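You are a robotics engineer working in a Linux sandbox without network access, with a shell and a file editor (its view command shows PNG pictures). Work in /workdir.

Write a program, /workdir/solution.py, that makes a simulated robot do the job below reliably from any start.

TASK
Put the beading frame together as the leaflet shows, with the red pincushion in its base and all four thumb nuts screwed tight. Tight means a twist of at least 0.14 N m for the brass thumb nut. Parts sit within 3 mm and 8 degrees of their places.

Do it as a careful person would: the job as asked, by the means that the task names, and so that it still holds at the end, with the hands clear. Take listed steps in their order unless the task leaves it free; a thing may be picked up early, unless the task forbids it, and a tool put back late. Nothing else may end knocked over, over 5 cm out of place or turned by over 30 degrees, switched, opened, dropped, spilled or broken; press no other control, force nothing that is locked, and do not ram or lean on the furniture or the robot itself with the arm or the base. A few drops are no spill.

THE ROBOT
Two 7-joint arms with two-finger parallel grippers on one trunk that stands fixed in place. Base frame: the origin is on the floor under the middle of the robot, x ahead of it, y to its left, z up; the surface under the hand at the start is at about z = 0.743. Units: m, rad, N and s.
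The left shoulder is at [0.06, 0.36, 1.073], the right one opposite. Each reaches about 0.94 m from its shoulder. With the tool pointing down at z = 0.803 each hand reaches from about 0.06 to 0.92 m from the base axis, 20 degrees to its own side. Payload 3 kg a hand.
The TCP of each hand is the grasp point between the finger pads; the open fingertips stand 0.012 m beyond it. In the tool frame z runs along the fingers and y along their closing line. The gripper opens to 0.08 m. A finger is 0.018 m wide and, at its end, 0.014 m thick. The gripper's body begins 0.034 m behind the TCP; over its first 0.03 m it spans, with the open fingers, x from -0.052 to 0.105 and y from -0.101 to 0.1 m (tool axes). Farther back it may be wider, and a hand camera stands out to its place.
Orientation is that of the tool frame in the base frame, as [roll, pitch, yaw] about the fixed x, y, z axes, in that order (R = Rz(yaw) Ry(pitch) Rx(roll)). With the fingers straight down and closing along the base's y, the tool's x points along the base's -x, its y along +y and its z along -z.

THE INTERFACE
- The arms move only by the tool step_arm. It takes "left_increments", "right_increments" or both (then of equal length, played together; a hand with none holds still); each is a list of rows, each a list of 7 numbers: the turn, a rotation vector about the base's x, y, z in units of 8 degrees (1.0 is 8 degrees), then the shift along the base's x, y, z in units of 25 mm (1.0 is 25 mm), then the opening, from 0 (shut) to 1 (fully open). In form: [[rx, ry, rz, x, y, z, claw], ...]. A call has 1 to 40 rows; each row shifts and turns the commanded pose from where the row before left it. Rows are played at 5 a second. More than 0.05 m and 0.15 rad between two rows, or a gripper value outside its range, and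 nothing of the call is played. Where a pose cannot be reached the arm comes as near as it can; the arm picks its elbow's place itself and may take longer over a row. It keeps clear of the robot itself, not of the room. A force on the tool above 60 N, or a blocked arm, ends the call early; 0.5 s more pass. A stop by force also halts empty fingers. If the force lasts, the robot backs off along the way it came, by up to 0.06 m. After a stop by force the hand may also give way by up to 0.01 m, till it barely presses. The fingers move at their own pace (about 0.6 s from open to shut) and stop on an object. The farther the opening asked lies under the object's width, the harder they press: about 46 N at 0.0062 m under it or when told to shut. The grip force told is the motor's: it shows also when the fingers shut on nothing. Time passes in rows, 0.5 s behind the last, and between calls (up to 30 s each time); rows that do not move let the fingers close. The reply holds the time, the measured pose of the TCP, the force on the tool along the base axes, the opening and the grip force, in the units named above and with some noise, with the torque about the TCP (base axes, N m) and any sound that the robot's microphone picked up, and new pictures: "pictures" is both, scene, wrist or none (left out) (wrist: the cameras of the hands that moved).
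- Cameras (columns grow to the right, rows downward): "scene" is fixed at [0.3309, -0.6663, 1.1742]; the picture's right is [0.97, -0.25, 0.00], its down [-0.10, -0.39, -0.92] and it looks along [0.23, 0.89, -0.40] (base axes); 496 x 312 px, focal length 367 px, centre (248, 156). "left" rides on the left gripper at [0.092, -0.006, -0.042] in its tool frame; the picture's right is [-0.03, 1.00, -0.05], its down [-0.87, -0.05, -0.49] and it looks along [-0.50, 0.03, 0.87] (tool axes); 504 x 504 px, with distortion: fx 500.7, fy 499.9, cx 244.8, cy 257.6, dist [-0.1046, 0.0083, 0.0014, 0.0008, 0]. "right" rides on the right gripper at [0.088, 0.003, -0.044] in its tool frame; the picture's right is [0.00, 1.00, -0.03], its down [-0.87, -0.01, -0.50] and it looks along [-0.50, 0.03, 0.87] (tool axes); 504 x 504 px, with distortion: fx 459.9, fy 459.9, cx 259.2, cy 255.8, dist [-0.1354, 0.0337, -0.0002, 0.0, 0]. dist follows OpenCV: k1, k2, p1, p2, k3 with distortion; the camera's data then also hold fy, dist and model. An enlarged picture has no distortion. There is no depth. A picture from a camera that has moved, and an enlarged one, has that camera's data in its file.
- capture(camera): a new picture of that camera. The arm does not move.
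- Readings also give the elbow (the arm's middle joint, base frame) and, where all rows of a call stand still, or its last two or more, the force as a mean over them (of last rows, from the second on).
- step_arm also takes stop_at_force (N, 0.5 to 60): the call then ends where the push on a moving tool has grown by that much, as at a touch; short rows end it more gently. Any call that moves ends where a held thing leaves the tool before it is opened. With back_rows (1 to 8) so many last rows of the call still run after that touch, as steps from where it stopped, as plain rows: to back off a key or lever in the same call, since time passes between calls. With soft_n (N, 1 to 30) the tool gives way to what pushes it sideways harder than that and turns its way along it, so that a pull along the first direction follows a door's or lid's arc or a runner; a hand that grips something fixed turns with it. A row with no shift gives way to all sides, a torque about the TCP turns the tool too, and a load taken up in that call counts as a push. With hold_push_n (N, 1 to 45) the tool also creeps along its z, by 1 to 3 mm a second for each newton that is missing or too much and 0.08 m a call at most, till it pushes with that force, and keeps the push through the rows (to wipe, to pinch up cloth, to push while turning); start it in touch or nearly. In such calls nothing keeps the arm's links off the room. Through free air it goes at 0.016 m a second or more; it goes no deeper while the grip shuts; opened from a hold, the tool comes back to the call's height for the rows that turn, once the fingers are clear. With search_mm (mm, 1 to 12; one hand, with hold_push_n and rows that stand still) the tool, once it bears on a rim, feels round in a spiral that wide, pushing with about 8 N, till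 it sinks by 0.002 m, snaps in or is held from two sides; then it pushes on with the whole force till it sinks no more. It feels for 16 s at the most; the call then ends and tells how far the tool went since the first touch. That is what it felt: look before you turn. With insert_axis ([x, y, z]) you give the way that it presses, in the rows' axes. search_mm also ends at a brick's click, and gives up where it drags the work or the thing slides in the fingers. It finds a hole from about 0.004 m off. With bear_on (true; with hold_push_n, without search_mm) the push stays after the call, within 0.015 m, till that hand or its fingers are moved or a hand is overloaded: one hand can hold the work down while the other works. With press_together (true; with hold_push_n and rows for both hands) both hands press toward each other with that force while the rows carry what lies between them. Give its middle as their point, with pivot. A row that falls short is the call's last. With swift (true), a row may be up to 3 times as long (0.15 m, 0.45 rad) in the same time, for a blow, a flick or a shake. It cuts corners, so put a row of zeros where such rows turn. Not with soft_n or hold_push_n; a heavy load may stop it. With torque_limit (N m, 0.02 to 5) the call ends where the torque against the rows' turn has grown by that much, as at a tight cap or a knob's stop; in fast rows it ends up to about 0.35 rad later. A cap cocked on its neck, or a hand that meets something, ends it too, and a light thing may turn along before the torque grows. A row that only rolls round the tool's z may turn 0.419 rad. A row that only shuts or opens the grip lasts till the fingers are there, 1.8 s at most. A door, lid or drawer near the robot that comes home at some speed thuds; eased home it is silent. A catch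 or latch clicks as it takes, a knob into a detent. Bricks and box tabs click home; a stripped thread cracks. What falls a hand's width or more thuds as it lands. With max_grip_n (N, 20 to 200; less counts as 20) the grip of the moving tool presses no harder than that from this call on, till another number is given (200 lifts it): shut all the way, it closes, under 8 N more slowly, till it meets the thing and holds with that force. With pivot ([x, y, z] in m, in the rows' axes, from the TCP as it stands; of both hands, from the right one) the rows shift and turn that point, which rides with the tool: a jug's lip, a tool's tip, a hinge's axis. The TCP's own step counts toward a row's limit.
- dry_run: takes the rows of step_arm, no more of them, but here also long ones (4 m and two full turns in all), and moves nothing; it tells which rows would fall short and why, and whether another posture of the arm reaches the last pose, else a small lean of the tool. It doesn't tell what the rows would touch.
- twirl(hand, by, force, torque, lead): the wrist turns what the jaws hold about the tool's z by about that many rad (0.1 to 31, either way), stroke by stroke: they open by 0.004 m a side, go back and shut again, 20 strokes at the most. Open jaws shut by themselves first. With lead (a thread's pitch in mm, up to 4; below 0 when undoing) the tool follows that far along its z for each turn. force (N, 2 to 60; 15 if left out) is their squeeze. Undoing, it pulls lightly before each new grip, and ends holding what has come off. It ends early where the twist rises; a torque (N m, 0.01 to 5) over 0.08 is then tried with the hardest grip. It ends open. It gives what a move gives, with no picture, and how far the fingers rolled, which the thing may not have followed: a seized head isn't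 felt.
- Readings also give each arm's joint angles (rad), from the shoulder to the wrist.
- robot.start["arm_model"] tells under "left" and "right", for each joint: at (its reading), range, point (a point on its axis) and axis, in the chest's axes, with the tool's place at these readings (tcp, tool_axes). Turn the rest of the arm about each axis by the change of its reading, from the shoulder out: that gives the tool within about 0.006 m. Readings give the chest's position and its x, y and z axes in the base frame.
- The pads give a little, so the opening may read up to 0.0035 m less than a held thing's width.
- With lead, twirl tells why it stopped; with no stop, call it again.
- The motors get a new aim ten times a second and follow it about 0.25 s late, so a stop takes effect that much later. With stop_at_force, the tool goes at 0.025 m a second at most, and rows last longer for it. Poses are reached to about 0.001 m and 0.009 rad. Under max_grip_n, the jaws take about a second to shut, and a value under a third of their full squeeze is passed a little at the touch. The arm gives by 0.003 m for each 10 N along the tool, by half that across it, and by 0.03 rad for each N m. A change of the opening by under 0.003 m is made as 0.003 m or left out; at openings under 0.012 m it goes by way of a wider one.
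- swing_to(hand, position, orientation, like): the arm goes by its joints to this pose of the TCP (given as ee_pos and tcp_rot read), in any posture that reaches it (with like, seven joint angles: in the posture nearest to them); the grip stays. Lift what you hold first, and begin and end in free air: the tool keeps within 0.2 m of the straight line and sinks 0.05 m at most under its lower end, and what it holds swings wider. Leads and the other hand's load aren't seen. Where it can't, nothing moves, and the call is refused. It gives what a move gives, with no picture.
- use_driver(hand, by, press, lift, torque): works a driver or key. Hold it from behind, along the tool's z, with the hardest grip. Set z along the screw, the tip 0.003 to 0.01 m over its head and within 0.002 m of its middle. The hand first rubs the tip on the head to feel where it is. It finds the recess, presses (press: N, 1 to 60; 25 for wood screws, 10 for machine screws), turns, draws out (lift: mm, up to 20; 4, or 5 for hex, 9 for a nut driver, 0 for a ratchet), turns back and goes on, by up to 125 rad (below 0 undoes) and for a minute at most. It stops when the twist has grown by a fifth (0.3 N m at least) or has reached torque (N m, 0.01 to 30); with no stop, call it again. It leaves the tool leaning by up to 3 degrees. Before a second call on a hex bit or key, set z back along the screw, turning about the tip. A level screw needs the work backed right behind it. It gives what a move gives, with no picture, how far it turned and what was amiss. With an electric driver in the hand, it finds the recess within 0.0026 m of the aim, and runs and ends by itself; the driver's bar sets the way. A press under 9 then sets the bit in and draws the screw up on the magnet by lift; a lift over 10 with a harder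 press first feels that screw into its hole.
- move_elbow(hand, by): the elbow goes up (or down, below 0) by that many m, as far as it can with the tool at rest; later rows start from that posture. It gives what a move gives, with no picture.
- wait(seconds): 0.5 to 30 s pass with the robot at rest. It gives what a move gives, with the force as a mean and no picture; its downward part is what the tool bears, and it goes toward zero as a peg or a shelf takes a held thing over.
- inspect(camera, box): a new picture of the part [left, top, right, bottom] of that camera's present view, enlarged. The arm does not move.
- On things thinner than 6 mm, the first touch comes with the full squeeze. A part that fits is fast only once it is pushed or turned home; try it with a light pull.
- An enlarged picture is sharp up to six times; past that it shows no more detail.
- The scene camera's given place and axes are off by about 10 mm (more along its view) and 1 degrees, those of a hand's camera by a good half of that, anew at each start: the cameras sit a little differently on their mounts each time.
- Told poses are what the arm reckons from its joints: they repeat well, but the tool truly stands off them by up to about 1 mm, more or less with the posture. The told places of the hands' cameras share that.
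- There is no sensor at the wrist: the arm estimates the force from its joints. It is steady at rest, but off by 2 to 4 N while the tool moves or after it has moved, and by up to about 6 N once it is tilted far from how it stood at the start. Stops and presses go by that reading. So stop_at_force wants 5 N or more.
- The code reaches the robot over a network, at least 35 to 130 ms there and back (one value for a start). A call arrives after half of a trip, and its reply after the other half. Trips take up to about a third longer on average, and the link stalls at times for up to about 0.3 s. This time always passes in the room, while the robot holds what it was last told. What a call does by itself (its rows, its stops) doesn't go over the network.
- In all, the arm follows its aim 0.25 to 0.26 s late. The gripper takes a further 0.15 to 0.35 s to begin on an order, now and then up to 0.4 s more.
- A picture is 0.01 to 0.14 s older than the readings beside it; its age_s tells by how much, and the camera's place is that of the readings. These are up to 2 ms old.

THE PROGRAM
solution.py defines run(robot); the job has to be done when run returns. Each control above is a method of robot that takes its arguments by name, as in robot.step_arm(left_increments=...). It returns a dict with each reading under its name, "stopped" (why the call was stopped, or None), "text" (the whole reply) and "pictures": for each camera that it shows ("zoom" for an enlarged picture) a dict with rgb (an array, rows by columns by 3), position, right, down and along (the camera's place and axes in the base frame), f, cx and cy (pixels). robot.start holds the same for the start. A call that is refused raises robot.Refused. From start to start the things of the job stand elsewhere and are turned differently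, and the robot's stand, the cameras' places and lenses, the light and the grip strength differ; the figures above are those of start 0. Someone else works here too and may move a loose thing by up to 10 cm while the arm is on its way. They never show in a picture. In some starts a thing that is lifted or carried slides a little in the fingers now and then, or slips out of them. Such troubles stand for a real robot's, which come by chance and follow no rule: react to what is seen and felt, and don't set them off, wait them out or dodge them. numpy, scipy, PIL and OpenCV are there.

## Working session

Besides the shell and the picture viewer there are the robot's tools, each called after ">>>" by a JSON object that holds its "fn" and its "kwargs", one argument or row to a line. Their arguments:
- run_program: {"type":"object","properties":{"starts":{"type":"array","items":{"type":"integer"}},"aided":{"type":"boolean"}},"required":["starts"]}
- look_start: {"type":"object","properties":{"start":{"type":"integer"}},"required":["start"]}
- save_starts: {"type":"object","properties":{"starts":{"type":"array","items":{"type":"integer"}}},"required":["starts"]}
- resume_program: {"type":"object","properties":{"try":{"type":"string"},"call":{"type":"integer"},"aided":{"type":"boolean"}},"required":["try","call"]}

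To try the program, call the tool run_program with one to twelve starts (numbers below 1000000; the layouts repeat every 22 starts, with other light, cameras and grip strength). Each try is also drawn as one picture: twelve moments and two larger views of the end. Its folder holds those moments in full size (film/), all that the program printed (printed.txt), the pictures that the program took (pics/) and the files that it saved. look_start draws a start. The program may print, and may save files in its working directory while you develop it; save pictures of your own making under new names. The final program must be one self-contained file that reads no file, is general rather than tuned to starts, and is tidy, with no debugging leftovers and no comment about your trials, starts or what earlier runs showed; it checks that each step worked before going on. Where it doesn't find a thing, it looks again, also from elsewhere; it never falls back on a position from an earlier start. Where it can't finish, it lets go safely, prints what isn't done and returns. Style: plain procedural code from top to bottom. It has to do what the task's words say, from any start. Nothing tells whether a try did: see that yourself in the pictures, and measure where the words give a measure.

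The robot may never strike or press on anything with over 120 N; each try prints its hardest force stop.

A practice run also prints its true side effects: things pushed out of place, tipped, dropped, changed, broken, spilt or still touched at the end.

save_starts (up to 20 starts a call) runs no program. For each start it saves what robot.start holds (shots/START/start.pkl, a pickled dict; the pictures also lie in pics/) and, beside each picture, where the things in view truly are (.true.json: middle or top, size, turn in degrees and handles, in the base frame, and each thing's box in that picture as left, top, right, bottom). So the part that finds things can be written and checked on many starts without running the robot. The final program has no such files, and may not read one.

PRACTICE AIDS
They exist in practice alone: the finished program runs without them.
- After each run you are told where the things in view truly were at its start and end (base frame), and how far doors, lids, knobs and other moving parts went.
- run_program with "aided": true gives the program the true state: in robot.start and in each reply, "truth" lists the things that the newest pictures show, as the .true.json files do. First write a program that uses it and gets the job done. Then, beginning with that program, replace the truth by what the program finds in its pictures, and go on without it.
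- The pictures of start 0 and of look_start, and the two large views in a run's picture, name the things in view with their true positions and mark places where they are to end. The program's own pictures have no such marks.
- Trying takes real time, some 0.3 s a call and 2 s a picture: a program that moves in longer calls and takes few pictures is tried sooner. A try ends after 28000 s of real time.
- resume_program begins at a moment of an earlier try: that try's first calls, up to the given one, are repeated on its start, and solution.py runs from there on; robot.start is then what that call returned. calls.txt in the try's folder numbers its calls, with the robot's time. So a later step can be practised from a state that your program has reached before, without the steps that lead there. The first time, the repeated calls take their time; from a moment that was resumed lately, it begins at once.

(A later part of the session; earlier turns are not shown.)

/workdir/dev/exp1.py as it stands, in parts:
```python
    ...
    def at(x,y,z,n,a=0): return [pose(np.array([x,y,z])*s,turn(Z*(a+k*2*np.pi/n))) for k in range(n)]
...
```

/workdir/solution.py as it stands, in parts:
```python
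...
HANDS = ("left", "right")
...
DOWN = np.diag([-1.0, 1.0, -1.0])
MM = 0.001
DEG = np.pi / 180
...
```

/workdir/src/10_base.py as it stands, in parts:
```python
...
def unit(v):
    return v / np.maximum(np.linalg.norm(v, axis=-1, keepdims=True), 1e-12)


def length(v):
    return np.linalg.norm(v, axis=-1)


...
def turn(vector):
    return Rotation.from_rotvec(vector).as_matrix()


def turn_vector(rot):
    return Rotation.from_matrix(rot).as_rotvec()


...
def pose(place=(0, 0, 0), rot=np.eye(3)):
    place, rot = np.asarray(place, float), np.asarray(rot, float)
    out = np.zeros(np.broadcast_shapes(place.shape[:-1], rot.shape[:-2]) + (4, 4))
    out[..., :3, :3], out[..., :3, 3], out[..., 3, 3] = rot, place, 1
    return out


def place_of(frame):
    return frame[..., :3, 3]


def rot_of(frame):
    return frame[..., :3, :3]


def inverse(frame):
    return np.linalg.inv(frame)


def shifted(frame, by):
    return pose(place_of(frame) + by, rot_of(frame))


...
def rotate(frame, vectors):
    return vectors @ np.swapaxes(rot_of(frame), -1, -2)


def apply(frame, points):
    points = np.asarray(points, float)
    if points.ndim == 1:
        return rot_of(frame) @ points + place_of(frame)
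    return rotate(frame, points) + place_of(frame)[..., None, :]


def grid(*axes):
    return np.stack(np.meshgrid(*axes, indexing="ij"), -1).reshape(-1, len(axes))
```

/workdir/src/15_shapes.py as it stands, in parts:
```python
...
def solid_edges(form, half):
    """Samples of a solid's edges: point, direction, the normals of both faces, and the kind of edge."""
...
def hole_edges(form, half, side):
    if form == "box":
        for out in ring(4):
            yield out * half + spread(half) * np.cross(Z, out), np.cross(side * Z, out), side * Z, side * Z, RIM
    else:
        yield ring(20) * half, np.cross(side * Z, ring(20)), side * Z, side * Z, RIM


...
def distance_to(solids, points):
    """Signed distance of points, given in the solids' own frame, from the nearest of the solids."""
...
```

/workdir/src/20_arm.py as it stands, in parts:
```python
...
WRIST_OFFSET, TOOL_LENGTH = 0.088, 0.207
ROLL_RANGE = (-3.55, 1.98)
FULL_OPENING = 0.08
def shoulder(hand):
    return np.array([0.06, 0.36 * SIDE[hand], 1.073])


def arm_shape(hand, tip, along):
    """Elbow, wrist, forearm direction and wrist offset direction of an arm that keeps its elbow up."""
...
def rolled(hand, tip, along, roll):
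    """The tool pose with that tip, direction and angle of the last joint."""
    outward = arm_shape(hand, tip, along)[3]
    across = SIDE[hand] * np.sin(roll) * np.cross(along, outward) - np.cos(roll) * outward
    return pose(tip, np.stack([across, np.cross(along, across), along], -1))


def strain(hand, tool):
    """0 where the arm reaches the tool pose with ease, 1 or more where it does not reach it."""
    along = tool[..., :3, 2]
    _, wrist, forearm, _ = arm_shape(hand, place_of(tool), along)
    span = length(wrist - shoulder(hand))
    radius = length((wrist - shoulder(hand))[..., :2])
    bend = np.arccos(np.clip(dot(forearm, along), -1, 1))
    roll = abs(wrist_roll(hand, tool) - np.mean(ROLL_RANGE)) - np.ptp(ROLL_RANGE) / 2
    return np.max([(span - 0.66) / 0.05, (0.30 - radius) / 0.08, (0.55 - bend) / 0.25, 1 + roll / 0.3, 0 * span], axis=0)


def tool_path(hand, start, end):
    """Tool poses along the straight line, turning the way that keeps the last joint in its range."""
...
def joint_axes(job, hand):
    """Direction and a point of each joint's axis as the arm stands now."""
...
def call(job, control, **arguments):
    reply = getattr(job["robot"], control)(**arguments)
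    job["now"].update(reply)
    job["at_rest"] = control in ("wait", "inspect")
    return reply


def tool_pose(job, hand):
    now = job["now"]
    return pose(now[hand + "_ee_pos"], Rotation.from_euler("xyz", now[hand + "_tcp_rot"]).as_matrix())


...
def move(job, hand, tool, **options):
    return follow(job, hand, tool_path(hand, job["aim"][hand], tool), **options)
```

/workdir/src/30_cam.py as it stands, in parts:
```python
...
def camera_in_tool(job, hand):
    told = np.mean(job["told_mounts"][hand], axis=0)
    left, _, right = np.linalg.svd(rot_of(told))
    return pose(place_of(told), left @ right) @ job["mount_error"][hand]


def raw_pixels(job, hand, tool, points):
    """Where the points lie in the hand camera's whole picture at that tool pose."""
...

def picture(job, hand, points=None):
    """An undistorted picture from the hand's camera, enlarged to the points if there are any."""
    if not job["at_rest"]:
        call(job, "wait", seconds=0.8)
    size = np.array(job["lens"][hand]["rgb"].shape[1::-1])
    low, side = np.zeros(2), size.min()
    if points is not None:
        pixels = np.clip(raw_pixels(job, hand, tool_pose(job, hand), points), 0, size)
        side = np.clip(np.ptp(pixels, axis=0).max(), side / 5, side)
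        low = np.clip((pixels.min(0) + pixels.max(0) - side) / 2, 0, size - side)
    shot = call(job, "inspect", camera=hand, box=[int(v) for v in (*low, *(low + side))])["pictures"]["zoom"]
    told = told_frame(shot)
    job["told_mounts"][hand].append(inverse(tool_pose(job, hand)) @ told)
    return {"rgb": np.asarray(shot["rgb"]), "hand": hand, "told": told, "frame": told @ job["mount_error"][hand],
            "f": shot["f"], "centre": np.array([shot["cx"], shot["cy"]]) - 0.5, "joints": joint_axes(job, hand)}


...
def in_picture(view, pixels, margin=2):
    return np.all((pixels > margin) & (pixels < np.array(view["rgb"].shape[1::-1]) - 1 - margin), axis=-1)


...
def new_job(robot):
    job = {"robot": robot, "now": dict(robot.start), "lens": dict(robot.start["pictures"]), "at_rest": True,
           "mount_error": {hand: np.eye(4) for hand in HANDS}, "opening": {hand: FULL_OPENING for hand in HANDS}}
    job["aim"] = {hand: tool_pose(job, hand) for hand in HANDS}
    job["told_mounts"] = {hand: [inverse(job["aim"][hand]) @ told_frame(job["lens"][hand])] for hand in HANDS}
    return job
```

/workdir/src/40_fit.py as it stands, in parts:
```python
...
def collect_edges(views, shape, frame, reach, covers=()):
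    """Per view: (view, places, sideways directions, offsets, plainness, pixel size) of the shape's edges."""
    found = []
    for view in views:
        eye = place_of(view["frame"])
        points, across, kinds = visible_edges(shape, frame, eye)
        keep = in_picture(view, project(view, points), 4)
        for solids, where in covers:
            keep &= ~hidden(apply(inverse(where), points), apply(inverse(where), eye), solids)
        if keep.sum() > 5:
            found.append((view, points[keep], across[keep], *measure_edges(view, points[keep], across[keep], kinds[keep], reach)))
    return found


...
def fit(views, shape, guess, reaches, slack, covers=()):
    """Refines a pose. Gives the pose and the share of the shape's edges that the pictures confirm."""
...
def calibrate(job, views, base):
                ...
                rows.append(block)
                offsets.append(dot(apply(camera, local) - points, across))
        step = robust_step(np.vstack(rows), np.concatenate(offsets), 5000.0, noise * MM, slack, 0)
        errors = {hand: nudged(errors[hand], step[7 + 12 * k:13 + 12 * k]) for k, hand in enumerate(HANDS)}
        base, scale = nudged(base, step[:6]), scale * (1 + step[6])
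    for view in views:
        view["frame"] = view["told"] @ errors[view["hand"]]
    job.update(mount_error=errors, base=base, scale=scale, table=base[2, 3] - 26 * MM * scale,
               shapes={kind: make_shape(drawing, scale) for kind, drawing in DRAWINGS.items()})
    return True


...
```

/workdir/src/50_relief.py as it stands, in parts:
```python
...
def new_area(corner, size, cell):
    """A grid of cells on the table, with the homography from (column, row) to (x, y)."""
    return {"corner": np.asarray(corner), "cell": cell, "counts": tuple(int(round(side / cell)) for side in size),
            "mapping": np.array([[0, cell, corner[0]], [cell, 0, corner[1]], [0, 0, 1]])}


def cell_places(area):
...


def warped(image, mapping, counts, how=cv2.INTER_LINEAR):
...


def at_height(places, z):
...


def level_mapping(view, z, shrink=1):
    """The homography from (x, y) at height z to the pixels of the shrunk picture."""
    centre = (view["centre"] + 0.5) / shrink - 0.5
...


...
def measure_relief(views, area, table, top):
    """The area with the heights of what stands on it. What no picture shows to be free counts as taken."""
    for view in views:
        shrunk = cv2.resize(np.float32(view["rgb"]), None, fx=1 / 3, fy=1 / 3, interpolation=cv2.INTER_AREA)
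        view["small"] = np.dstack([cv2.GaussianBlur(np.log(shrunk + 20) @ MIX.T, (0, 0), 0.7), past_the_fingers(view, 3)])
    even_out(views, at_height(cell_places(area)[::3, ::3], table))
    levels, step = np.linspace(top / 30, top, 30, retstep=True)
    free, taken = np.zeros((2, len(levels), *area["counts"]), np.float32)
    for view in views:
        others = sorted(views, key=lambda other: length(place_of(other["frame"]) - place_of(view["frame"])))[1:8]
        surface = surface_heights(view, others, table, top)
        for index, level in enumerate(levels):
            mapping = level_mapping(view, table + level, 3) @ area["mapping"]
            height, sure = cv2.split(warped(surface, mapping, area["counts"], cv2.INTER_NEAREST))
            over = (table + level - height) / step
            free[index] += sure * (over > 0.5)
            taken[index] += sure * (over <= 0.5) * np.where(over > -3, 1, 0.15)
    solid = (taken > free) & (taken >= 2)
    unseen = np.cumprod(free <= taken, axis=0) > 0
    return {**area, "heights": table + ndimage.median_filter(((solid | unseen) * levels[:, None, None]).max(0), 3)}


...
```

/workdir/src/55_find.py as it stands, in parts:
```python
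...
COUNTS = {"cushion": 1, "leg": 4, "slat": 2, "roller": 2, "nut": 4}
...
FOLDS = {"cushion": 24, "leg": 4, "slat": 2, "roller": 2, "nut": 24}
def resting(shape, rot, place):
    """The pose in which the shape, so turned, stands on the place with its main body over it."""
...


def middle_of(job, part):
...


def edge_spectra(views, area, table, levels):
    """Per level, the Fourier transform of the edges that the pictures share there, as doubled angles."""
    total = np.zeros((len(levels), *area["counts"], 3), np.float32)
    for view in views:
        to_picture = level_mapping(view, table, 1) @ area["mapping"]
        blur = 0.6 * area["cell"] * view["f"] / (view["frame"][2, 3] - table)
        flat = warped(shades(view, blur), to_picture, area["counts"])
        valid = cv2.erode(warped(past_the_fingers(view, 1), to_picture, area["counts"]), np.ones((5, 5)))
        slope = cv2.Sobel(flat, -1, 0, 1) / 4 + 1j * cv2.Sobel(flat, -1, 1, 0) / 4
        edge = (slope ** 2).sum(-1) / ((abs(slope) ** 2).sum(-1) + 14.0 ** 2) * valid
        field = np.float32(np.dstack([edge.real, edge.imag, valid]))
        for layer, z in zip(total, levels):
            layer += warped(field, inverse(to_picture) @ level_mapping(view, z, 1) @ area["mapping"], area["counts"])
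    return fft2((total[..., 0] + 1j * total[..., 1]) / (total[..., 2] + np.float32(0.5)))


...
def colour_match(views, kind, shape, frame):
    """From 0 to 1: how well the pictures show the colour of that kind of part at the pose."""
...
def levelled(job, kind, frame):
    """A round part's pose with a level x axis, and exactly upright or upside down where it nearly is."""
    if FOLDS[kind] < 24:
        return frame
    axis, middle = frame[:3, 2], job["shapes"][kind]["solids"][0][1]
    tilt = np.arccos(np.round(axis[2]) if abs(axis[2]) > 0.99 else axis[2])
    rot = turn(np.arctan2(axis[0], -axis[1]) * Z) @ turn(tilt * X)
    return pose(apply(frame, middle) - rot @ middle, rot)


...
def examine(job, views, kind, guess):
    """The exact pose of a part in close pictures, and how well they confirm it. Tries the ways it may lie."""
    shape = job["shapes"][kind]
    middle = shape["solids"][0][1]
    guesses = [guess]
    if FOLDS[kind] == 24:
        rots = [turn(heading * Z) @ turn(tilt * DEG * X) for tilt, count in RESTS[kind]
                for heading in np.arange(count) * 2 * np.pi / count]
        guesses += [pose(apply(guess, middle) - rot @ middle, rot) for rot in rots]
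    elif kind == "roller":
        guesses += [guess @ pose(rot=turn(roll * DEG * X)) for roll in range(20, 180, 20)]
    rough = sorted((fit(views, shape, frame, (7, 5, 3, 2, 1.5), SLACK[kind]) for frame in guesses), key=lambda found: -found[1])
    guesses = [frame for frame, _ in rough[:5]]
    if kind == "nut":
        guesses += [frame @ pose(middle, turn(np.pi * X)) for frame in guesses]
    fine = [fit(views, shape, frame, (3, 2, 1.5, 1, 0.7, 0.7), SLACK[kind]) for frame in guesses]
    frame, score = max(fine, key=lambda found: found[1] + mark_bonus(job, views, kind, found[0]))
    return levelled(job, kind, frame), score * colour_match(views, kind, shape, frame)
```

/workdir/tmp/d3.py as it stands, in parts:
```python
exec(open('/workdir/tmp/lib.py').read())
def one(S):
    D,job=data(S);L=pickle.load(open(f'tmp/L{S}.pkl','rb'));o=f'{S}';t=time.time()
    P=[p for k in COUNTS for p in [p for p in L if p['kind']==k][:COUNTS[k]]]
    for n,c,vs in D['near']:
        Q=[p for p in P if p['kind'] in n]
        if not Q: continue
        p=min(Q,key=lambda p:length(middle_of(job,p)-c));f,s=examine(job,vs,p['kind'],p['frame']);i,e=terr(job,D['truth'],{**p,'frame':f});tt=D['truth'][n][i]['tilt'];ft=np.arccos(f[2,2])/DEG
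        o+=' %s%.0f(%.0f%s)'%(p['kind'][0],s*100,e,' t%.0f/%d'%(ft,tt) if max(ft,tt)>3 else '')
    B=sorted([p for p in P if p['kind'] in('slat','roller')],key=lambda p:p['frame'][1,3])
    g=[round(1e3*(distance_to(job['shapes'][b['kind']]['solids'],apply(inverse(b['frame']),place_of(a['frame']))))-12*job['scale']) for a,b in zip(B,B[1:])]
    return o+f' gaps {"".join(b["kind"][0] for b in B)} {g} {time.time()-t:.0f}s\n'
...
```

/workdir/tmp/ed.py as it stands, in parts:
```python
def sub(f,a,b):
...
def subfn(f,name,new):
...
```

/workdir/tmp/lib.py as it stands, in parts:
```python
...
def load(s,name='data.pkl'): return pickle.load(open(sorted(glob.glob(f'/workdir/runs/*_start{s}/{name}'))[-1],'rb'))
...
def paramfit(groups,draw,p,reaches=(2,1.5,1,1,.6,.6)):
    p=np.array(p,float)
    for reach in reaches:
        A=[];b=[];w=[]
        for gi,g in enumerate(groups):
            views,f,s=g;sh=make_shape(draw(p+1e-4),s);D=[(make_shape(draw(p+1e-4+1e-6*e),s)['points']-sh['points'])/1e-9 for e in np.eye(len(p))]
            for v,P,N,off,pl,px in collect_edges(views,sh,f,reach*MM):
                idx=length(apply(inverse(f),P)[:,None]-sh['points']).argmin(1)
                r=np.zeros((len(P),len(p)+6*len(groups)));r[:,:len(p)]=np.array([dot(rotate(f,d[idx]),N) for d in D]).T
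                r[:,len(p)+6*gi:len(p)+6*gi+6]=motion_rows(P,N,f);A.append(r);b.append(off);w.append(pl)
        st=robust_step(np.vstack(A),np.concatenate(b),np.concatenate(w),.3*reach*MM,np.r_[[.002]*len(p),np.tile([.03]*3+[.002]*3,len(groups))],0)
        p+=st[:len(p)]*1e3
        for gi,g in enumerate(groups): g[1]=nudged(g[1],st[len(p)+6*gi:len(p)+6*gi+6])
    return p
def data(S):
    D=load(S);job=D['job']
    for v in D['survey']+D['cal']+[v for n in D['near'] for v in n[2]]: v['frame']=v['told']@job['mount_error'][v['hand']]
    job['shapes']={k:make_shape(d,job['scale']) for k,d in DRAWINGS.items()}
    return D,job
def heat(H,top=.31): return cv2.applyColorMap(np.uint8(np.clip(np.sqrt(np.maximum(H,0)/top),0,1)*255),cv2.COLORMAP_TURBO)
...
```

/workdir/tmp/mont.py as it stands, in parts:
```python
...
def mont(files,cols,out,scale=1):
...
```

```bash
cd /workdir && sed -i "s/D\['truth'\]\[n\]\[i\]/D['truth'][NAMES[p['kind']]][i]/; s/if p\['kind'\] in n\]/if p['kind'] in n.replace('bars','roller')]/" tmp/d3.py; OMP_NUM_THREADS=1 python3 tmp/d3.py 0 2 4 5 6 7 9 10 15 18 20 21
```

```text
0 r76(1) n72(1) l62(1) c57(1) n70(1) gaps ssrr [26, 20, 31] 4s
2 r74(1) l52(1) c55(1) n77(1) n80(3 t10/0) gaps ssrr [33, 23, 26] 4s
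4 r70(1) l57(1) c64(1) n67(1) n78(1) gaps ssrr [25, 22, 31] 4s
5 r77(1 t180/0) l56(0) c60(1) n50(1) n74(1) gaps ssrr [36, 26, 26] 4s
6 r66(1) l46(2) c52(1) n46(2 t85/90) n71(0) gaps ssrr [23, 30, 26] 4s
7 r69(2 t179/0) l47(2) c55(1) n62(1 t37/37) n76(1) gaps ssrr [21, 22, 36] 4s
9 l50(1) r64(2 t179/0) c48(2) n67(2) n75(2) gaps ssrr [18, 22, 29] 4s
10 r72(1) c60(1) n71(2 t8/0) l54(1) n65(1 t46/46) gaps ssrr [31, 32, 19] 4s
15 l40(1) r61(2 t180/0) c43(2) n61(1) n46(1 t88/90) gaps ssrr [20, 26, 26] 4s
18 r77(0) c71(1) l48(2) n68(2) n65(2) gaps ssrr [29, 14, 39] 4s
20 r74(1 t180/0) l56(1) c65(1) n38(1) n76(1) gaps ssrr [36, 36, 25] 4s
21 r71(1) l50(1) c57(1) n53(2) n67(1) gaps ssrr [31, 27, 20] 4s
/workdir/tmp/d3.py:8: RuntimeWarning: invalid value encountered in arccos
  p=min(Q,key=lambda p:length(middle_of(job,p)-c));f,s=examine(job,vs,p['kind'],p['frame']);i,e=terr(job,D['truth'],{**p,'frame':f});tt=D['truth'][NAMES[p['kind']]][i]['tilt'];ft=np.arccos(f[2,2])/DEG
/workdir/tmp/d3.py:8: RuntimeWarning: invalid value encountered in arccos
  p=min(Q,key=lambda p:length(middle_of(job,p)-c));f,s=examine(job,vs,p['kind'],p['frame']);i,e=terr(job,D['truth'],{**p,'frame':f});tt=D['truth'][NAMES[p['kind']]][i]['tilt'];ft=np.arccos(f[2,2])/DEG
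```

```bash
cd /workdir && cat > src/60_room.py <<'E'


# ---------------------------------------------------------------- keeping clear of things

MAP = new_area((0.1, -0.85), (1.1, 1.9), 2 * MM)
SIDE_ROOM = 0.58
# Points on the gripper's body and on its camera, in the tool's frame.
PALM = MM * np.vstack([grid([x], np.linspace(-98, 98, count), [z]) for x, z, count in
                       [(0, -34, 23)] + [(side * x, z, count) for side in (-1, 1) for x, z, count in
                                         ((7, -34, 23), (14, -34, 23), (21, -41, 23), (27, -52, 15), (32, -70, 11), (32, -95, 9))]]
                      + [grid([45, 60], [-12, 0, 12], [-48]), grid([75, 85, 95, 107], [-18, -6, 6, 18], [-33]), grid([112], [-18, 0, 18], [-65])])


def finger_points(opening):
    """Points on both fingers, in the tool's frame."""
    outline = [(0, 12, 14)] + [(side * x, z, thickness) for side in (-1, 1)
                               for x, z, thickness in ((5, 11.7, 14), (9, 7.5, 14), (10, -7, 15), (11, -22, 21))]
    return np.vstack([grid([x * MM], side * (opening / 2 + np.linspace(0, thickness * MM, 5)), [z * MM])
                      for x, z, thickness in outline for side in (-1, 1)])


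def arm_points(hand, tools):
    """Points along the middle of the wrist and the forearm."""
    along = tools[..., :3, 2]
    elbow, wrist, _, outward = arm_shape(hand, place_of(tools), along)
    points = [place_of(tools) - back * along for back in (0.14, 0.18, 0.22, 0.26)]
    for aside in (-0.05, 0.05):
        points += [wrist + share * (elbow - wrist) + aside * (1 - share) * np.cross(along, outward) for share in (0, 0.2, 0.4, 0.6, 0.8)]
    return np.stack(points, -2)


def cells_of(area, points):
    cells = np.rint((points[..., :2] - area["corner"]) / area["cell"]).astype(int)
    return tuple(np.moveaxis(np.clip(cells, 0, np.array(area["counts"]) - 1), -1, 0))


def room_under(points, heights, area=MAP):
    return points[..., 2] - heights[cells_of(area, points)]


def grown(heights, by):
    steps = round(by / MAP["cell"])
    squared = cv2.dilate(heights, np.ones((3, 3)), iterations=round(0.41 * steps))
    return cv2.dilate(squared, cv2.getStructuringElement(cv2.MORPH_CROSS, (3, 3)), iterations=steps - round(0.41 * steps))


def skin_of(job, part):
    return apply(part["frame"], job["shapes"][part["kind"]]["skin"])


def heights_of(job, parts):
    heights = np.full(MAP["counts"], job["table"], np.float32)
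    for part in parts:
        skin = skin_of(job, part)
        np.maximum.at(heights, cells_of(MAP, skin), np.float32(skin[:, 2]))
    return heights


def seat_frame(job, seat):
    return job["base"] @ seat["local"]


def assembled(job):
    """The base and the parts that are in their seats."""
    return [{"kind": "base", "frame": job["base"]}] + [{"kind": seat["kind"], "frame": seat_frame(job, seat)}
                                                       for seat in job["seats"] if seat["filled"]]


def map_things(job, views):
    """Maps the heights of all things that are not parts of the kit, and where the table is bare."""
    relief = measure_relief(views, new_area(MAP["corner"], np.multiply(MAP["counts"], MAP["cell"]), 5 * MM), job["table"], 0.3)
    cells = cells_of(relief, cell_places(MAP))
    things = np.float32(relief["heights"][cells])
    for part in job["loose"] + assembled(job):
        skin = skin_of(job, part)
        halo = grown(heights_of(job, [part]), 0.034 if part["kind"] == "leg" else 0.02) > job["table"] + MM
        things = np.where(halo & (things < skin[:, 2].max() + 0.06), np.minimum(things, np.float32(skin[:, 2].min() + 0.005)), things)
    things[cell_places(MAP)[..., 1] > job["base"][1, 3] + SIDE_ROOM] = 2.0
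    job.update(things=things, bare=relief["bare"][cells])


def obstacles(job, without=None):
    """Height maps, grown by the room that fingers, gripper and arm need."""
    parts = heights_of(job, [part for part in job["loose"] + assembled(job) if part is not without])
    both = np.maximum(parts, job["things"])
    return {"parts": parts, "near parts": grown(parts, 0.004), "things": grown(job["things"], 0.008),
            "all": grown(both, 0.01), "wide": np.maximum(grown(parts, 0.02), grown(job["things"], 0.04)),
            "arm": np.max([grown(both, radius) + drop for radius, drop in ((0.066, 0.025), (0.054, 0.045), (0.034, 0.056))], axis=0)}


def moving_points(job, hand):
    """Points on the gripper, the fingers and what they hold, in the tool's frame."""
    points = [PALM[::2], finger_points(job["now"][hand + "_grip_width"])[::2]]
    if held := holding(job, hand):
        points.append(apply(held["frame"], job["shapes"][held["kind"]]["points"][::7]))
    return np.vstack(points)


def headroom(job, hand, tools, layer):
    """The least height of the hand, its load and the arm above the mapped things, per tool pose."""
    return np.minimum(room_under(apply(tools, moving_points(job, hand)), job["maps"][layer]).min(-1),
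                      room_under(arm_points(hand, tools), job["maps"]["arm"]).min(-1))


def within_reach(hand, tools):
    """The tool poses, drawn toward the shoulder or away from it where the arm needs that."""
    for _ in range(4):
        wrist = arm_shape(hand, place_of(tools), tools[..., :3, 2])[1] - shoulder(hand)
        excess = np.maximum(length(wrist) - LONGEST_SPAN, 0) - np.maximum(0.25 - length(wrist[..., :2]), 0)
        tools = shifted(tools, -unit(wrist * [1, 1, 0]) * excess[..., None])
    return tools


def travel(job, hand, goal):
    """Goes up, across and down to the goal, no higher than is needed to clear everything."""
    start = job["aim"][hand]
    routes = []
    for height in np.arange(min(start[2, 3], goal[2, 3], 1.2), 1.22, 0.02):
        ends = within_reach(hand, np.array([shifted(tool, Z * max(height - tool[2, 3], 0)) for tool in (start, goal)]))
        across = within_reach(hand, tool_path(hand, *ends))
        upright = np.concatenate([tool_path(hand, start, ends[0]), tool_path(hand, goal, ends[1])])
        slanted = upright[length(upright[:, None, :2, 3] - [start[:2, 3], goal[:2, 3]]).min(1) > 0.008]
        room = headroom(job, hand, np.concatenate([ends, across]), "wide").min()
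        room = min(room - 0.025, headroom(job, hand, np.concatenate([ends, slanted]), "all").min())
        routes.append((min(room, 0), height, ends[0], across))
        if room > 0:
            break
    *_, top, across = max(routes, key=lambda route: route[:2])
    if length(place_of(top) - place_of(start)) > 2 * MM:
        move(job, hand, top)
    follow(job, hand, across)
    if length(place_of(across[-1]) - place_of(goal)) > 0.1 * MM:
        move(job, hand, goal)


def vantage_points(job, hand, points, rot, nearest):
    """Tool poses from which the camera sees the points, with what speaks against each, and its lines of sight."""
    centre, mount = points.mean(0), camera_in_tool(job, hand)
    outward = unit((centre - shoulder(hand)) * [1, 1, 0])
    rots = np.array([rot] + [rot_of(rolled(hand, centre + 0.1 * Z, unit(lean * outward - Z), roll))
                             for lean in (0, 0.5) for roll in (1.2, 0, -1.5, -3)])
    rays = unit(grid(np.linspace(-0.42, 0.42, 7), np.linspace(-0.36, 0.24, 5), [1]))
    spots = apply(mount, np.vstack([rays * nearest * farther for farther in (1, 1.2, 1.45, 1.75, 2.2)]))
    tools = pose(centre - rotate(pose(rot=rots), spots), rots[:, None]).reshape(-1, 4, 4)
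    misfit = np.repeat(np.arange(len(rots)) > 0, len(spots)) * 1.5
    keep = np.flatnonzero((strain(hand, tools) < 0.95) & (tools[:, 2, 3] < 1.3))
    keep = keep[headroom(job, hand, tools[keep], "all") > 0.02]
    tools, eyes = tools[keep], place_of(tools[keep] @ mount)
    local = apply(inverse(tools), points)
    lost = ~in_picture(job["lens"][hand], raw_pixels(job, hand, np.eye(4), local), 8)
    for solids, where in hand_covers(job, hand, np.eye(4)):
        lost |= hidden(apply(inverse(where), local), apply(inverse(where), place_of(mount)), solids, far=True)
    sights = unit(eyes - centre)
    blocked = (room_under(centre + sights[:, None] * np.arange(0.07, 0.2, 0.01)[:, None], job["maps"]["all"]) < 0).any(1)
    misfit = misfit[keep] + 4 * lost.mean(1) + blocked + 0.7 * length(eyes - centre) / nearest + 4 * np.maximum(0.75 - sights[:, 2], 0)
    return tools, misfit, sights


def look_at(job, hand, groups, rot, count, nearest=0.16):
    """Pictures of each group of points from some well-separated places, with the tool turned as given if it can be."""
    tools, misfit, sights = vantage_points(job, hand, np.vstack(groups), rot, nearest)
    if not len(tools):
        raise RuntimeError("there is no place to look from")
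    chosen, views = [], []
    for _ in range(count):
        chosen.insert(0, misfit.argmin())
        misfit = misfit + 2.5 * np.exp(-length(sights - sights[chosen[0]]) / 0.3)
    for tool in tools[chosen]:
        travel(job, hand, tool)
        views += [picture(job, hand, group) for group in groups]
    return views
E
cat > src/65_plan.py <<'E'


# ---------------------------------------------------------------- choosing hand, grasp and stopovers

# Per kind, in millimetres and degrees: the width between the pads, the points to hold, how far the TCP may
# stay short of them, the greatest lean about the closing line, and the turns about the part's length.
HOLDS = {
    "cushion": (43, [(0, 0, 19)], [2], 120, [0]),
    "leg": (20, [(0, 0, 48)], [3, 7, 10], 120, [0]),
    "slat": (24, [(0, 0, 0), (-22, 0, 0), (22, 0, 0)], [3, 8.5], 45, [0, -90, 90]),
    "roller": (22, [(0, 0, 0)], [3], 45, range(-90, 91, 6)),
    "nut": (26, [(0, 0, 5.5), (0, 0, -5.5)], [2, 4.5], 180, [0]),
}
# The turns from upright in which a part may be set down on the way, and in which it then comes to rest.
STOPOVERS = {"cushion": [(0, 0)], "leg": [(0, 0)], "slat": [(0, 0), (63, 0)], "roller": [(0, 0), (40, 40)],
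             "nut": [(0, 0), (22.5, 0), (90, 90), (180, 180)]}
HOPELESS = 50.0


def symmetries(kind):
    spins = turn(np.arange(FOLDS[kind])[:, None] * -2 * np.pi / FOLDS[kind] * Z)
    return pose(rot=np.concatenate([spins, spins @ turn(np.pi * X)]) if kind in ("slat", "roller") else spins)


def list_grasps(job, kind):
    """The tool's poses in the part's frame, the widths that the fingers meet there, and what speaks against each."""
    width, points, shorts, lean, rolls = HOLDS[kind]
    grasps = []
    for point, short, pitch, roll in itertools.product(points, shorts, np.arange(-lean, lean + 1, 7.5), rolls):
        rot = turn(roll * DEG * X) @ turn(pitch * DEG * Y) @ DOWN
        tool = pose((np.multiply(point, job["scale"]) - short * rot[:, 2]) * MM, rot)
        if distance_to(job["shapes"][kind]["solids"], apply(tool, PALM)).min() > (0.012 if kind in ("slat", "roller") else 0.002):
            grasps.append((tool, (10 if kind == "slat" and roll else width) * MM * job["scale"], 0.04 * short + 0.02 * abs(point[0])))
    return [np.array(column) for column in zip(*grasps)]


def finger_costs(tools, widths, maps, floor):
    """What speaks against lowering the open fingers at each tool pose, and the opening that suits it best."""
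    costs, spares = [], np.array([0.014, 0.009, 0.005])
    shut = finger_points(0.0)
    sides = np.sign(finger_points(1.0)) * Y
    for spare in spares:
        fingers = apply(tools, shut + sides * (widths + spare)[:, None, None] / 2)
        cost = 30 * (0.014 - spare) + HOPELESS * (fingers[..., 2].min(-1) < floor)
        cost += 20 * (room_under(fingers, maps["parts"]) < 0).mean(-1) + 3 * (room_under(fingers, maps["near parts"]) < 0).mean(-1)
        if "close" in maps:
            cost += 4 * np.clip(-room_under(fingers, maps["close"]["heights"], maps["close"]) / 0.005, 0, 1).mean(-1)
        costs.append(cost)
    return np.min(costs, axis=0), widths + spares[np.argmin(costs, axis=0)]


def tool_costs(hand, tools, widths, maps, floor):
    """What speaks against each tool pose, and the opening to go with it."""
    costs, openings = np.full((2, *tools.shape[:-2]), HOPELESS)
    able = (tools[..., 2, 2] < -0.17) & (abs(tools[..., 2, 1]) < 0.47)
    able[able] = strain(hand, tools[able]) < 1
    tools = tools[able]
    palm = apply(tools, PALM)
    cost, openings[able] = finger_costs(tools, np.broadcast_to(widths, able.shape)[able], maps, floor)
    cost += 1.5 * (1 + tools[:, 2, 2]) + 0.3 * length(tools[:, :2, 2]) + 4 * tools[:, 2, 1] ** 2 + 0.8 * strain(hand, tools) ** 2
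    for room, wanted, steep in ((room_under(palm, maps["near parts"]), 0.003, 0.002), (room_under(palm, maps["things"]), 0.015, 0.02),
                                (room_under(arm_points(hand, tools), maps["arm"]), 0.03, 0.02)):
        cost += (np.maximum(wanted - room.min(-1), 0) / steep) ** 2
    costs[able] = np.where(cost < 6, cost, HOPELESS)
    return costs, openings


def grasp_table(job, kind, frame, maps):
    """Tool poses (copy, grasp) on a part at that pose, with their costs and openings (hand, copy, grasp)."""
    grasps, widths, dislike = job["grasps"][kind]
    tools = frame @ symmetries(kind)[:, None] @ grasps
    floor = apply(frame, job["shapes"][kind]["points"])[:, 2].min() - (0.008 if kind == "slat" else 0)
    costs, openings = np.swapaxes([tool_costs(hand, tools, widths, maps, max(floor, job["table"]) + 0.5 * MM) for hand in HANDS], 0, 1)
    return tools, costs + dislike, openings


def free_spots(job, kind, maps):
    """A few places on the bare table where a part can be set down for a new grasp."""
    bare = job["bare"] & (np.maximum(maps["parts"], job["things"]) < job["table"] + 0.008)
    room = ndimage.distance_transform_edt(bare[::5, ::5]) * 5 * MAP["cell"]
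    places, needed = cell_places(MAP)[::5, ::5], length(job["shapes"][kind]["points"][:, :2]).max() + 0.04
    misfits = [length(places - wanted) + 1.5 * np.maximum(0.13 - room, 0) + 10 * (room < needed)
               for wanted in ((0.48, 0), (0.52, -0.22), (0.52, 0.22))]
    return [at_height(places.reshape(-1, 2)[misfit.argmin()], job["table"]) for misfit in misfits if misfit.min() < 10]


def list_stopovers(job, kind, maps):
    """Poses for setting a part down, the poses it then rests in, and the costs (hand, grasp) at both."""
    stopovers = []
    for spot, (set_down, rest) in itertools.product(free_spots(job, kind, maps), STOPOVERS[kind]):
        for heading in np.arange(0, 360 / (FOLDS[kind] if set_down % 180 == 0 else 1), 45):
            frames = [resting(job["shapes"][kind], turn(heading * DEG * Z) @ turn(tilt * DEG * X), spot) for tilt in (set_down, rest)]
            costs = [grasp_table(job, kind, frame, maps)[1].min(1) for frame in frames[:1 + (set_down != rest)]]
            stopovers.append((*frames, costs[0] + 2.5 + 0.5 * (set_down != rest), costs[-1]))
    return stopovers


def stroke_lengths(costs):
    """For how many further steps of clockwise turn each grasp of a nut (hand, copy, grasp) stays possible."""
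    return np.cumprod([np.roll(costs < 4, -step, axis=1) for step in range(13)], axis=0).sum(0) - 1


def seat_costs(job, seat, maps):
    costs = grasp_table(job, seat["kind"], seat_frame(job, seat), maps)[1]
    if seat["kind"] == "nut":
        costs = grasp_table(job, "nut", shifted(seat_frame(job, seat), 0.006 * Z), maps)[1]
        costs = costs + 2 / np.maximum(stroke_lengths(costs), 0.5)
    return costs.min(1)


def best_move(job, part, seat, maps, onward):
    """The cheapest way to take the part to one of the onward places (costs, pose to set down in, pose at rest)."""
    tools, costs, openings = grasp_table(job, part["kind"], part["frame"], maps)
    totals = costs.min(1) + np.array([option[0] for option in onward])
    option, hand, grasp = np.unravel_index(totals.argmin(), totals.shape)
    copy = costs[hand, :, grasp].argmin()
    return {"cost": totals.min(), "part": part, "seat": seat, "hand": HANDS[hand], "tool": tools[copy, grasp],
            "opening": openings[hand, copy, grasp], "width": job["grasps"][part["kind"]][1][grasp],
            "stopover": onward[option][1:], "onward": onward}


def plan_move(job, parts, seats):
    """Which of the parts to take next, toward which of the seats, and how. Far seats come first."""
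    kind, plans = seats[0]["kind"], []
    around = [obstacles(job, part) for part in parts]
    direct = [[(seat_costs(job, seat, job["maps"]),)] for seat in seats]
    for with_stopovers in (False, True):
        stopovers = list_stopovers(job, kind, job["maps"]) if with_stopovers else []
        for seat, goal in zip(seats, direct):
            onward = goal
            for _ in range(3):
                later = np.min([option[0] for option in onward], axis=0)
                onward = goal + [(putting + (taking + later).min(), down, rest) for down, rest, putting, taking in stopovers]
            plans += [best_move(job, part, seat, maps, onward) for part, maps in zip(parts, around)]
        best = min(plans, key=lambda plan: plan["cost"] - 6 * seat_frame(job, plan["seat"])[0, 3])
        if best["cost"] < 3.5:
            break
    if best["cost"] >= HOPELESS:
        raise RuntimeError(f"no {kind} can be brought to its place")
    return best
E
python3 - <<'E'
exec(open('/workdir/tmp/ed.py').read())
f='src/15_shapes.py'
subfn(f,'make_shape','''
def skin_points(solids):
    """Points close together on the surface of the solids."""
    points = np.vstack([middle + grid(*(np.linspace(-size, size, int(size / 0.0007) + 2) for size in half)) for _, middle, half in solids])
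    return points[abs(distance_to(solids, points) + 0.0006) < 0.0007]


def make_shape(drawing, scale, skin=False):
    samples = []
    for form, middle, half in drawing["solids"]:
        samples += [(middle, *edge) for edge in solid_edges(form, np.array(half, float))]
    for form, middle, half, side in drawing["holes"]:
        samples += [(middle, *edge) for edge in hole_edges(form, half, side)]
    rows = np.vstack([np.hstack(np.broadcast_arrays((point + middle) * scale * MM, *rest)) for middle, point, *rest in samples])
    solids = [(form, np.array(middle) * scale * MM, np.array(half) * scale * MM) for form, middle, half in drawing["solids"]]
    return {"solids": solids, "skin": skin_points(solids) if skin else None, "points": rows[:, :3],
            "directions": rows[:, 3:6], "normals": (rows[:, 6:9], rows[:, 9:12]), "kinds": rows[:, 12]}
''')
f='src/20_arm.py'
sub(f,'ROLL_RANGE = ','LONGEST_SPAN = 0.71\nROLL_RANGE = ')
sub(f,'(span - 0.66) / 0.05','1 + (span - LONGEST_SPAN) / 0.05')
subfn(f,'follow','''
def holding(job, hand):
    return job["held"] if job["held"] and job["held"]["hand"] == hand else None


def follow(job, hand, path, **options):
    """Plays the tool poses as rows. Tells whether a stop that the options ask for ended the move."""
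    rows, last = [], job["aim"][hand]
    for tool in path:
        twist, shift = turn_vector(rot_of(tool) @ rot_of(last).T), place_of(tool) - place_of(last)
        parts = int(max(length(twist) / 0.135, length(shift) / 0.045)) + 1
        rows += [[*(twist / (8 * DEG) / parts), *(shift / 0.025 / parts), job["opening"][hand] / FULL_OPENING]] * parts
        last = tool
    for first in range(0, len(rows), 40):
        stopped = call(job, "step_arm", **{hand + "_increments": np.array(rows[first:first + 40]).tolist()}, **options)["stopped"]
        if stopped:
            break
    reached = tool_pose(job, hand)
    astray = length(place_of(reached) - place_of(last)) > 0.006 or length(turn_vector(rot_of(reached) @ rot_of(last).T)) > 0.06
    job["aim"][hand] = reached if stopped or astray or "hold_push_n" in options else last
    if holding(job, hand) and job["now"][hand + "_grip_width"] < 0.5 * job["held"]["width"]:
        raise RuntimeError(f"the {job['held']['kind']} left the fingers")
    if (stopped or astray) and not options.keys() & {"stop_at_force", "torque_limit", "hold_push_n"}:
        raise RuntimeError(f"the {hand} hand did not get there: {stopped or 'out of reach'}")
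    return bool(stopped)
''')
open('/workdir/'+f,'a').write('''

def settle(job, hand, tool, tolerance=0.3 * MM, **options):
    """Moves to the pose and takes out the sideways error that friction in the joints leaves."""
    for _ in range(6):
        if move(job, hand, tool, **options):
            return True
        reached = tool_pose(job, hand)
        shift, twist = place_of(reached) - place_of(tool), turn_vector(rot_of(reached) @ rot_of(tool).T)
        if length(shift[:2]) < tolerance and abs(twist[2]) < tolerance / 0.08:
            break
        job["aim"][hand] = pose(place_of(tool) + 0.6 * shift, turn(0.5 * twist) @ rot_of(tool))
    return False


def set_opening(job, hand, opening, **options):
    job["opening"][hand] = min(opening, FULL_OPENING)
    follow(job, hand, [job["aim"][hand]], **options)
''')
f='src/30_cam.py'
sub(f,'def picture(','''def hand_covers(job, hand, tool):
    """The fingers and what they hold, as (solids, pose) that may hide things from the camera."""
    aside = job["now"][hand + "_grip_width"] / 2 + 0.01
    covers = [([("box", np.array([0, side * aside, -0.012]), np.array([0.011, 0.011, 0.026])) for side in (-1, 1)], tool)]
    if held := holding(job, hand):
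        covers.append((job["shapes"][held["kind"]]["solids"], tool @ held["frame"]))
    return covers


def picture(''')
sub(f,'''"joints": joint_axes(job, hand)}''','''"joints": joint_axes(job, hand),
            "covers": hand_covers(job, hand, tool_pose(job, hand))}''')
sub(f,'"at_rest": True,','"at_rest": True, "held": None,')
f='src/40_fit.py'
subfn(f,'hidden','''
def hidden(points, eye, solids, far=False):
    """Whether the solids, which lie close to the points or else anywhere, block the way to the eye."""
    if far:
        ways = np.multiply.outer(np.linspace(0.02, 0.92, 36), eye - points)
    else:
        ways = np.multiply.outer(np.geomspace(1.2 * MM, 0.12, 26), unit(eye - points))
    return (distance_to(solids, points + ways) < (MM if far else -0.2 * MM)).any(0)
''')
sub(f,'''        for solids, where in covers:
            keep &= ~hidden(apply(inverse(where), points), apply(inverse(where), eye), solids)
''','''        for far, group in ((False, covers), (True, view["covers"])):
            for solids, where in group:
                keep[keep] = ~hidden(apply(inverse(where), points[keep]), apply(inverse(where), eye), solids, far)
''')
sub(f,'make_shape(drawing, scale) for','make_shape(drawing, scale, skin=True) for')
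f='src/50_relief.py'
sub(f,'''    for view in views:
        others = sorted''','''    bare = np.zeros(area["counts"], np.float32)
    for view in views:
        others = sorted''')
sub(f,'''        for index, level in enumerate(levels):''','''        height, sure = cv2.split(warped(surface, level_mapping(view, table, 3) @ area["mapping"], area["counts"], cv2.INTER_NEAREST))
        bare += sure * np.where(height < table - 0.05, -3, 1)
        for index, level in enumerate(levels):''')
sub(f,'''    return {**area, "heights": table + ndimage.median_filter(((solid | unseen) * levels[:, None, None]).max(0), 3)}''','''    heights = ndimage.median_filter(((solid | unseen) * levels[:, None, None]).max(0), 3)
    return {**area, "heights": table + heights, "bare": cv2.blur(bare, (7, 7)) > 0}''')
f='src/55_find.py'
sub(f,'abs(axis[2]) > 0.99','abs(axis[2]) > 0.97')
sub(f,'''    return levelled(job, kind, frame), score * colour_match(views, kind, shape, frame)''','''    if FOLDS[kind] == 24:
        frame, score = fit(views, shape, levelled(job, kind, frame), (2, 1.5, 1, 0.7), [1e-6] * 3 + [0.003] * 3)
    return frame, score * colour_match(views, kind, shape, frame)''')
sub('tmp/lib.py',"job['mount_error'][v['hand']]\n    job['shapes']={k:make_shape(d,job['scale'])","job['mount_error'][v['hand']];v['covers']=[]\n    job['shapes']={k:make_shape(d,job['scale'],True)")
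E
cat > src/90_main.py <<'E'


# ---------------------------------------------------------------- the job

def list_seats(scale):
    """The places of the parts on the base, in the order of the leaflet."""
    corners = list(itertools.product((-95, 95), (-65, 65)))
    places = ([("cushion", 0, 0, 0, 0)] + [("leg", x, y, 0, 0) for x, y in corners] + [("slat", x, 0, 65, 90) for x in (-95, 95)]
              + [("roller", 0, y, 76, 0) for y in (-65, 65)] + [("nut", x, y, 89, 0) for x, y in corners])
    return [{"kind": kind, "local": pose(np.multiply(place, scale * MM), turn(heading * DEG * Z)), "filled": False}
            for kind, *place, heading in places]
E
cat > tmp/p1.py <<'E'
exec(open('/workdir/tmp/lib.py').read())
def prep(S):
    D,job=data(S);L=pickle.load(open(f'tmp/L{S}.pkl','rb'))
    job['loose']=[p for k in COUNTS for p in [p for p in L if p['kind']==k][:COUNTS[k]]]
    for n,c,vs in D['near']:
        if n=='nut':
            p=min(job['loose'],key=lambda p:length(middle_of(job,p)-c));p['frame']=examine(job,vs,'nut',p['frame'])[0];p['ok']=1
    for p in job['loose']:
        if p['kind']=='nut' and 'ok' not in p: p['frame']=pose(place_of(p['frame']))
        p['frame']=levelled(job,p['kind'],p['frame'])
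    job['seats']=list_seats(job['scale']);job['held']=None
    if os.path.exists(f'tmp/M{S}.pkl'): job['things'],job['bare']=pickle.load(open(f'tmp/M{S}.pkl','rb'))
    else: map_things(job,D['survey']);pickle.dump((job['things'],job['bare']),open(f'tmp/M{S}.pkl','wb'))
    job['grasps']={k:list_grasps(job,k) for k in COUNTS};job['maps']=obstacles(job)
    return D,job
def one(S):
    D,job=prep(S);o=f'{S}:';t=time.time()
    for k in COUNTS:
        for it in range(12):
            seats=[s for s in job['seats'] if s['kind']==k and not s['filled']]
            if not seats: break
            try: P=plan_move(job,[p for p in job['loose'] if p['kind']==k],seats)
            except RuntimeError as e: o+=f' [{e}]';break
            o+=' %s%s%.1f/%.0f'%(k[0],P['hand'][0].upper(),P['cost'],np.arccos(min(1,-P['tool'][2,2]))/DEG)
            if P['stopover']: o+='>';P['part']['frame']=P['stopover'][1]
            else: P['seat']['filled']=True;job['loose']=[p for p in job['loose'] if p is not P['part']]
            job['maps']=obstacles(job)
    return o+f' {time.time()-t:.0f}s\n'
if __name__=='__main__':
    import multiprocessing as M
    cv2.setNumThreads(1)
    print(''.join(M.Pool(2).map(one,list(map(int,sys.argv[1:])))))
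E
OMP_NUM_THREADS=1 python3 tmp/p1.py 0 2 4 5 6 7 9 10 15 18 20 21
```

```text
0: cR0.3/8 lL0.6/0 lR0.6/0 lL0.7/8 lR0.6/0 sL3.2/38 sL4.1/15 rL3.5/8 [no roller can be brought to its place] nL0.3/0 nR0.3/0 nL0.4/8 nR0.3/0 7s
2: cR0.4/15 lR0.8/0 lL1.0/30 lR0.8/0 lR0.8/0 sR0.4/7 sL0.7/8 rL0.5/8 rL0.4/8 nR0.3/0 nL0.4/0 nR0.4/0 nR0.4/8 6s
4: cR0.3/8 lR0.7/7 lR0.7/22 lR0.6/0 lL2.0/30 sL0.7/8 [no slat can be brought to its place] rL0.2/0 [no roller can be brought to its place] nR0.5/8 nR0.3/0 nR0.5/8 nR2.3/30 5s
5: cL0.6/23 lR0.9/15 lL0.8/8 lR0.7/7 lR0.7/7 sL0.2/0 sL0.5/0 rL0.2/0 rL0.2/1 nL0.3/0 nL0.3/0 nR0.3/0 nR0.5/8 7s
6: cR0.3/8 lR0.8/15 lL0.9/30 lR0.8/0 lR0.8/1 sL0.6/8 sL0.3/8 rL0.4/8 rL0.4/7 nR0.4/0 nL0.4/8 nR0.4/8 nR2.4/10 6s
7: cR1.2/23 lR0.7/1 lR1.6/30 lR2.2/45 [no leg can be brought to its place] [no slat can be brought to its place] [no roller can be brought to its place] nL0.3/0 nR0.4/8 nR1.6/7 nR7.7/45> nL2.8/30 11s
9: cL1.1/23 lL0.6/1 lL0.6/1 lL0.6/1 lL0.7/7 sL2.3/31 [no slat can be brought to its place] [no roller can be brought to its place] nL0.3/0 nL0.3/0 nL0.5/8 nL1.2/23 6s
10: cL0.3/8 lL0.9/15 lR0.7/7 lR0.8/7 lL1.5/37 sL0.4/13 sL0.5/8 rL0.9/8 rL0.5/8 nL0.4/8 nR0.4/8 nL1.8/46 [no nut can be brought to its place] 11s
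15: cL0.4/15 lL0.6/0 lL0.6/0 lR0.6/0 lL0.7/8 sL0.8/8 sL1.2/8 rL0.4/8 rL0.4/8 nL0.4/8 nR0.4/8 nL1.0/23 nL2.2/43 6s
18: cL0.3/8 lR0.8/7 lL0.9/30 lR0.9/1 lR0.7/7 sL0.3/1 sL3.9/23 rL0.3/0 rL0.2/0 nL0.3/0 nR0.6/7 nR0.3/0 nR0.5/8 6s
20: cL0.2/0 lL1.0/30 lR0.8/0 lR1.1/15 lR2.2/30 sL0.2/1 sL0.3/2 rL0.3/3 rL0.8/23 nR0.7/15 nR0.4/8 nR0.8/15 nR4.3/38 11s
21: cL0.2/0 lL0.7/7 lR0.6/0 lL1.2/22 lR0.6/0 sL0.2/1 sL0.3/1 rL0.6/0 rL0.3/0 nL0.3/0 nL0.4/0 nR0.3/0 nR7.2/23> nL1.9/30 13s
```

```bash
cd /workdir && cat > tmp/p2.py <<'E'
exec(open('/workdir/tmp/p1.py').read().split("if __name__")[0])
ims=[]
for S in (0,4,7,9,10,20):
    D,job=prep(S);H=np.maximum(job['maps']['parts'],job['things'])-job['table'];im=heat(H);im[~job['bare']]//=2
    im[(job['maps']['parts']>job['table']+.001)&(job['things']<job['maps']['parts'])]=255
    ims.append(im[30:480,130:870])
    for p in job['loose']:
        if p['kind'] in('slat','roller') and S<10: print(S,p['kind'],place_of(p['frame']).round(2),grasp_table(job,p['kind'],p['frame'],obstacles(job,p))[1].min((1,2)).round(1),end='; ')
    print('\n  seats',place_of(job['base']).round(2),[(s['kind'][0],seat_costs(job,s,job['maps']).min().round(1).item()) for s in job['seats']])
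mont(ims,2,'tmp/a.png',.9)
E
python3 tmp/p2.py
```

```text
0 slat [0.55 0.41 0.77] [ 1.8 50.1]; 0 slat [0.53 0.36 0.77] [ 2.9 50.1]; 0 roller [0.55 0.45 0.77] [50.1 50.1]; 0 roller [0.54 0.5  0.78] [ 3.3 50.1]; 
  seats [0.62 0.15 0.77] [('c', 0.1), ('l', 0.3), ('l', 0.3), ('l', 0.3), ('l', 0.3), ('s', 0.1), ('s', 0.1), ('r', 0.1), ('r', 0.1), ('n', 0.2), ('n', 0.2), ('n', 0.2), ('n', 0.2)]
4 slat [0.72 0.21 0.78] [ 0.5 50.1]; 4 slat [0.72 0.16 0.78] [0.3 2.3]; 4 roller [0.71 0.31 0.78] [ 0.1 50.1]; 4 roller [0.7  0.25 0.78] [ 0.5 50.1]; 
  seats [ 0.76 -0.02  0.77] [('c', 0.1), ('l', 0.3), ('l', 0.4), ('l', 0.3), ('l', 0.4), ('s', 0.2), ('s', 0.1), ('r', 0.1), ('r', 0.8), ('n', 0.2), ('n', 0.7), ('n', 0.2), ('n', 0.4)]
7 slat [0.8  0.22 0.76] [50.1 50.1]; 7 slat [0.83 0.26 0.76] [50.1 50.1]; 7 roller [0.84 0.3  0.77] [50.1 50.1]; 7 roller [0.84 0.36 0.77] [50.1 50.1]; 
  seats [0.82 0.02 0.76] [('c', 0.5), ('l', 0.3), ('l', 50.1), ('l', 0.3), ('l', 0.9), ('s', 0.5), ('s', 0.3), ('r', 0.3), ('r', 50.1), ('n', 0.3), ('n', 2.3), ('n', 0.2), ('n', 1.2)]
9 slat [0.53 0.55 0.77] [ 1.3 50.1]; 9 slat [0.52 0.51 0.77] [ 1.4 50.1]; 9 roller [0.52 0.59 0.78] [50.1 50.1]; 9 roller [0.53 0.64 0.78] [50.1 50.1]; 
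  seats [0.67 0.35 0.77] [('c', 0.1), ('l', 0.3), ('l', 0.3), ('l', 0.3), ('l', 0.3), ('s', 0.1), ('s', 0.1), ('r', 0.1), ('r', 0.1), ('n', 0.2), ('n', 0.2), ('n', 0.2), ('n', 0.2)]

  seats [0.67 0.13 0.76] [('c', 0.1), ('l', 0.3), ('l', 0.3), ('l', 0.3), ('l', 0.3), ('s', 0.1), ('s', 0.1), ('r', 0.1), ('r', 0.1), ('n', 0.3), ('n', 0.2), ('n', 0.2), ('n', 0.2)]

  seats [0.68 0.09 0.77] [('c', 0.1), ('l', 0.4), ('l', 0.4), ('l', 0.4), ('l', 0.4), ('s', 0.1), ('s', 0.1), ('r', 0.1), ('r', 0.1), ('n', 0.2), ('n', 0.2), ('n', 0.2), ('n', 0.4)]
```

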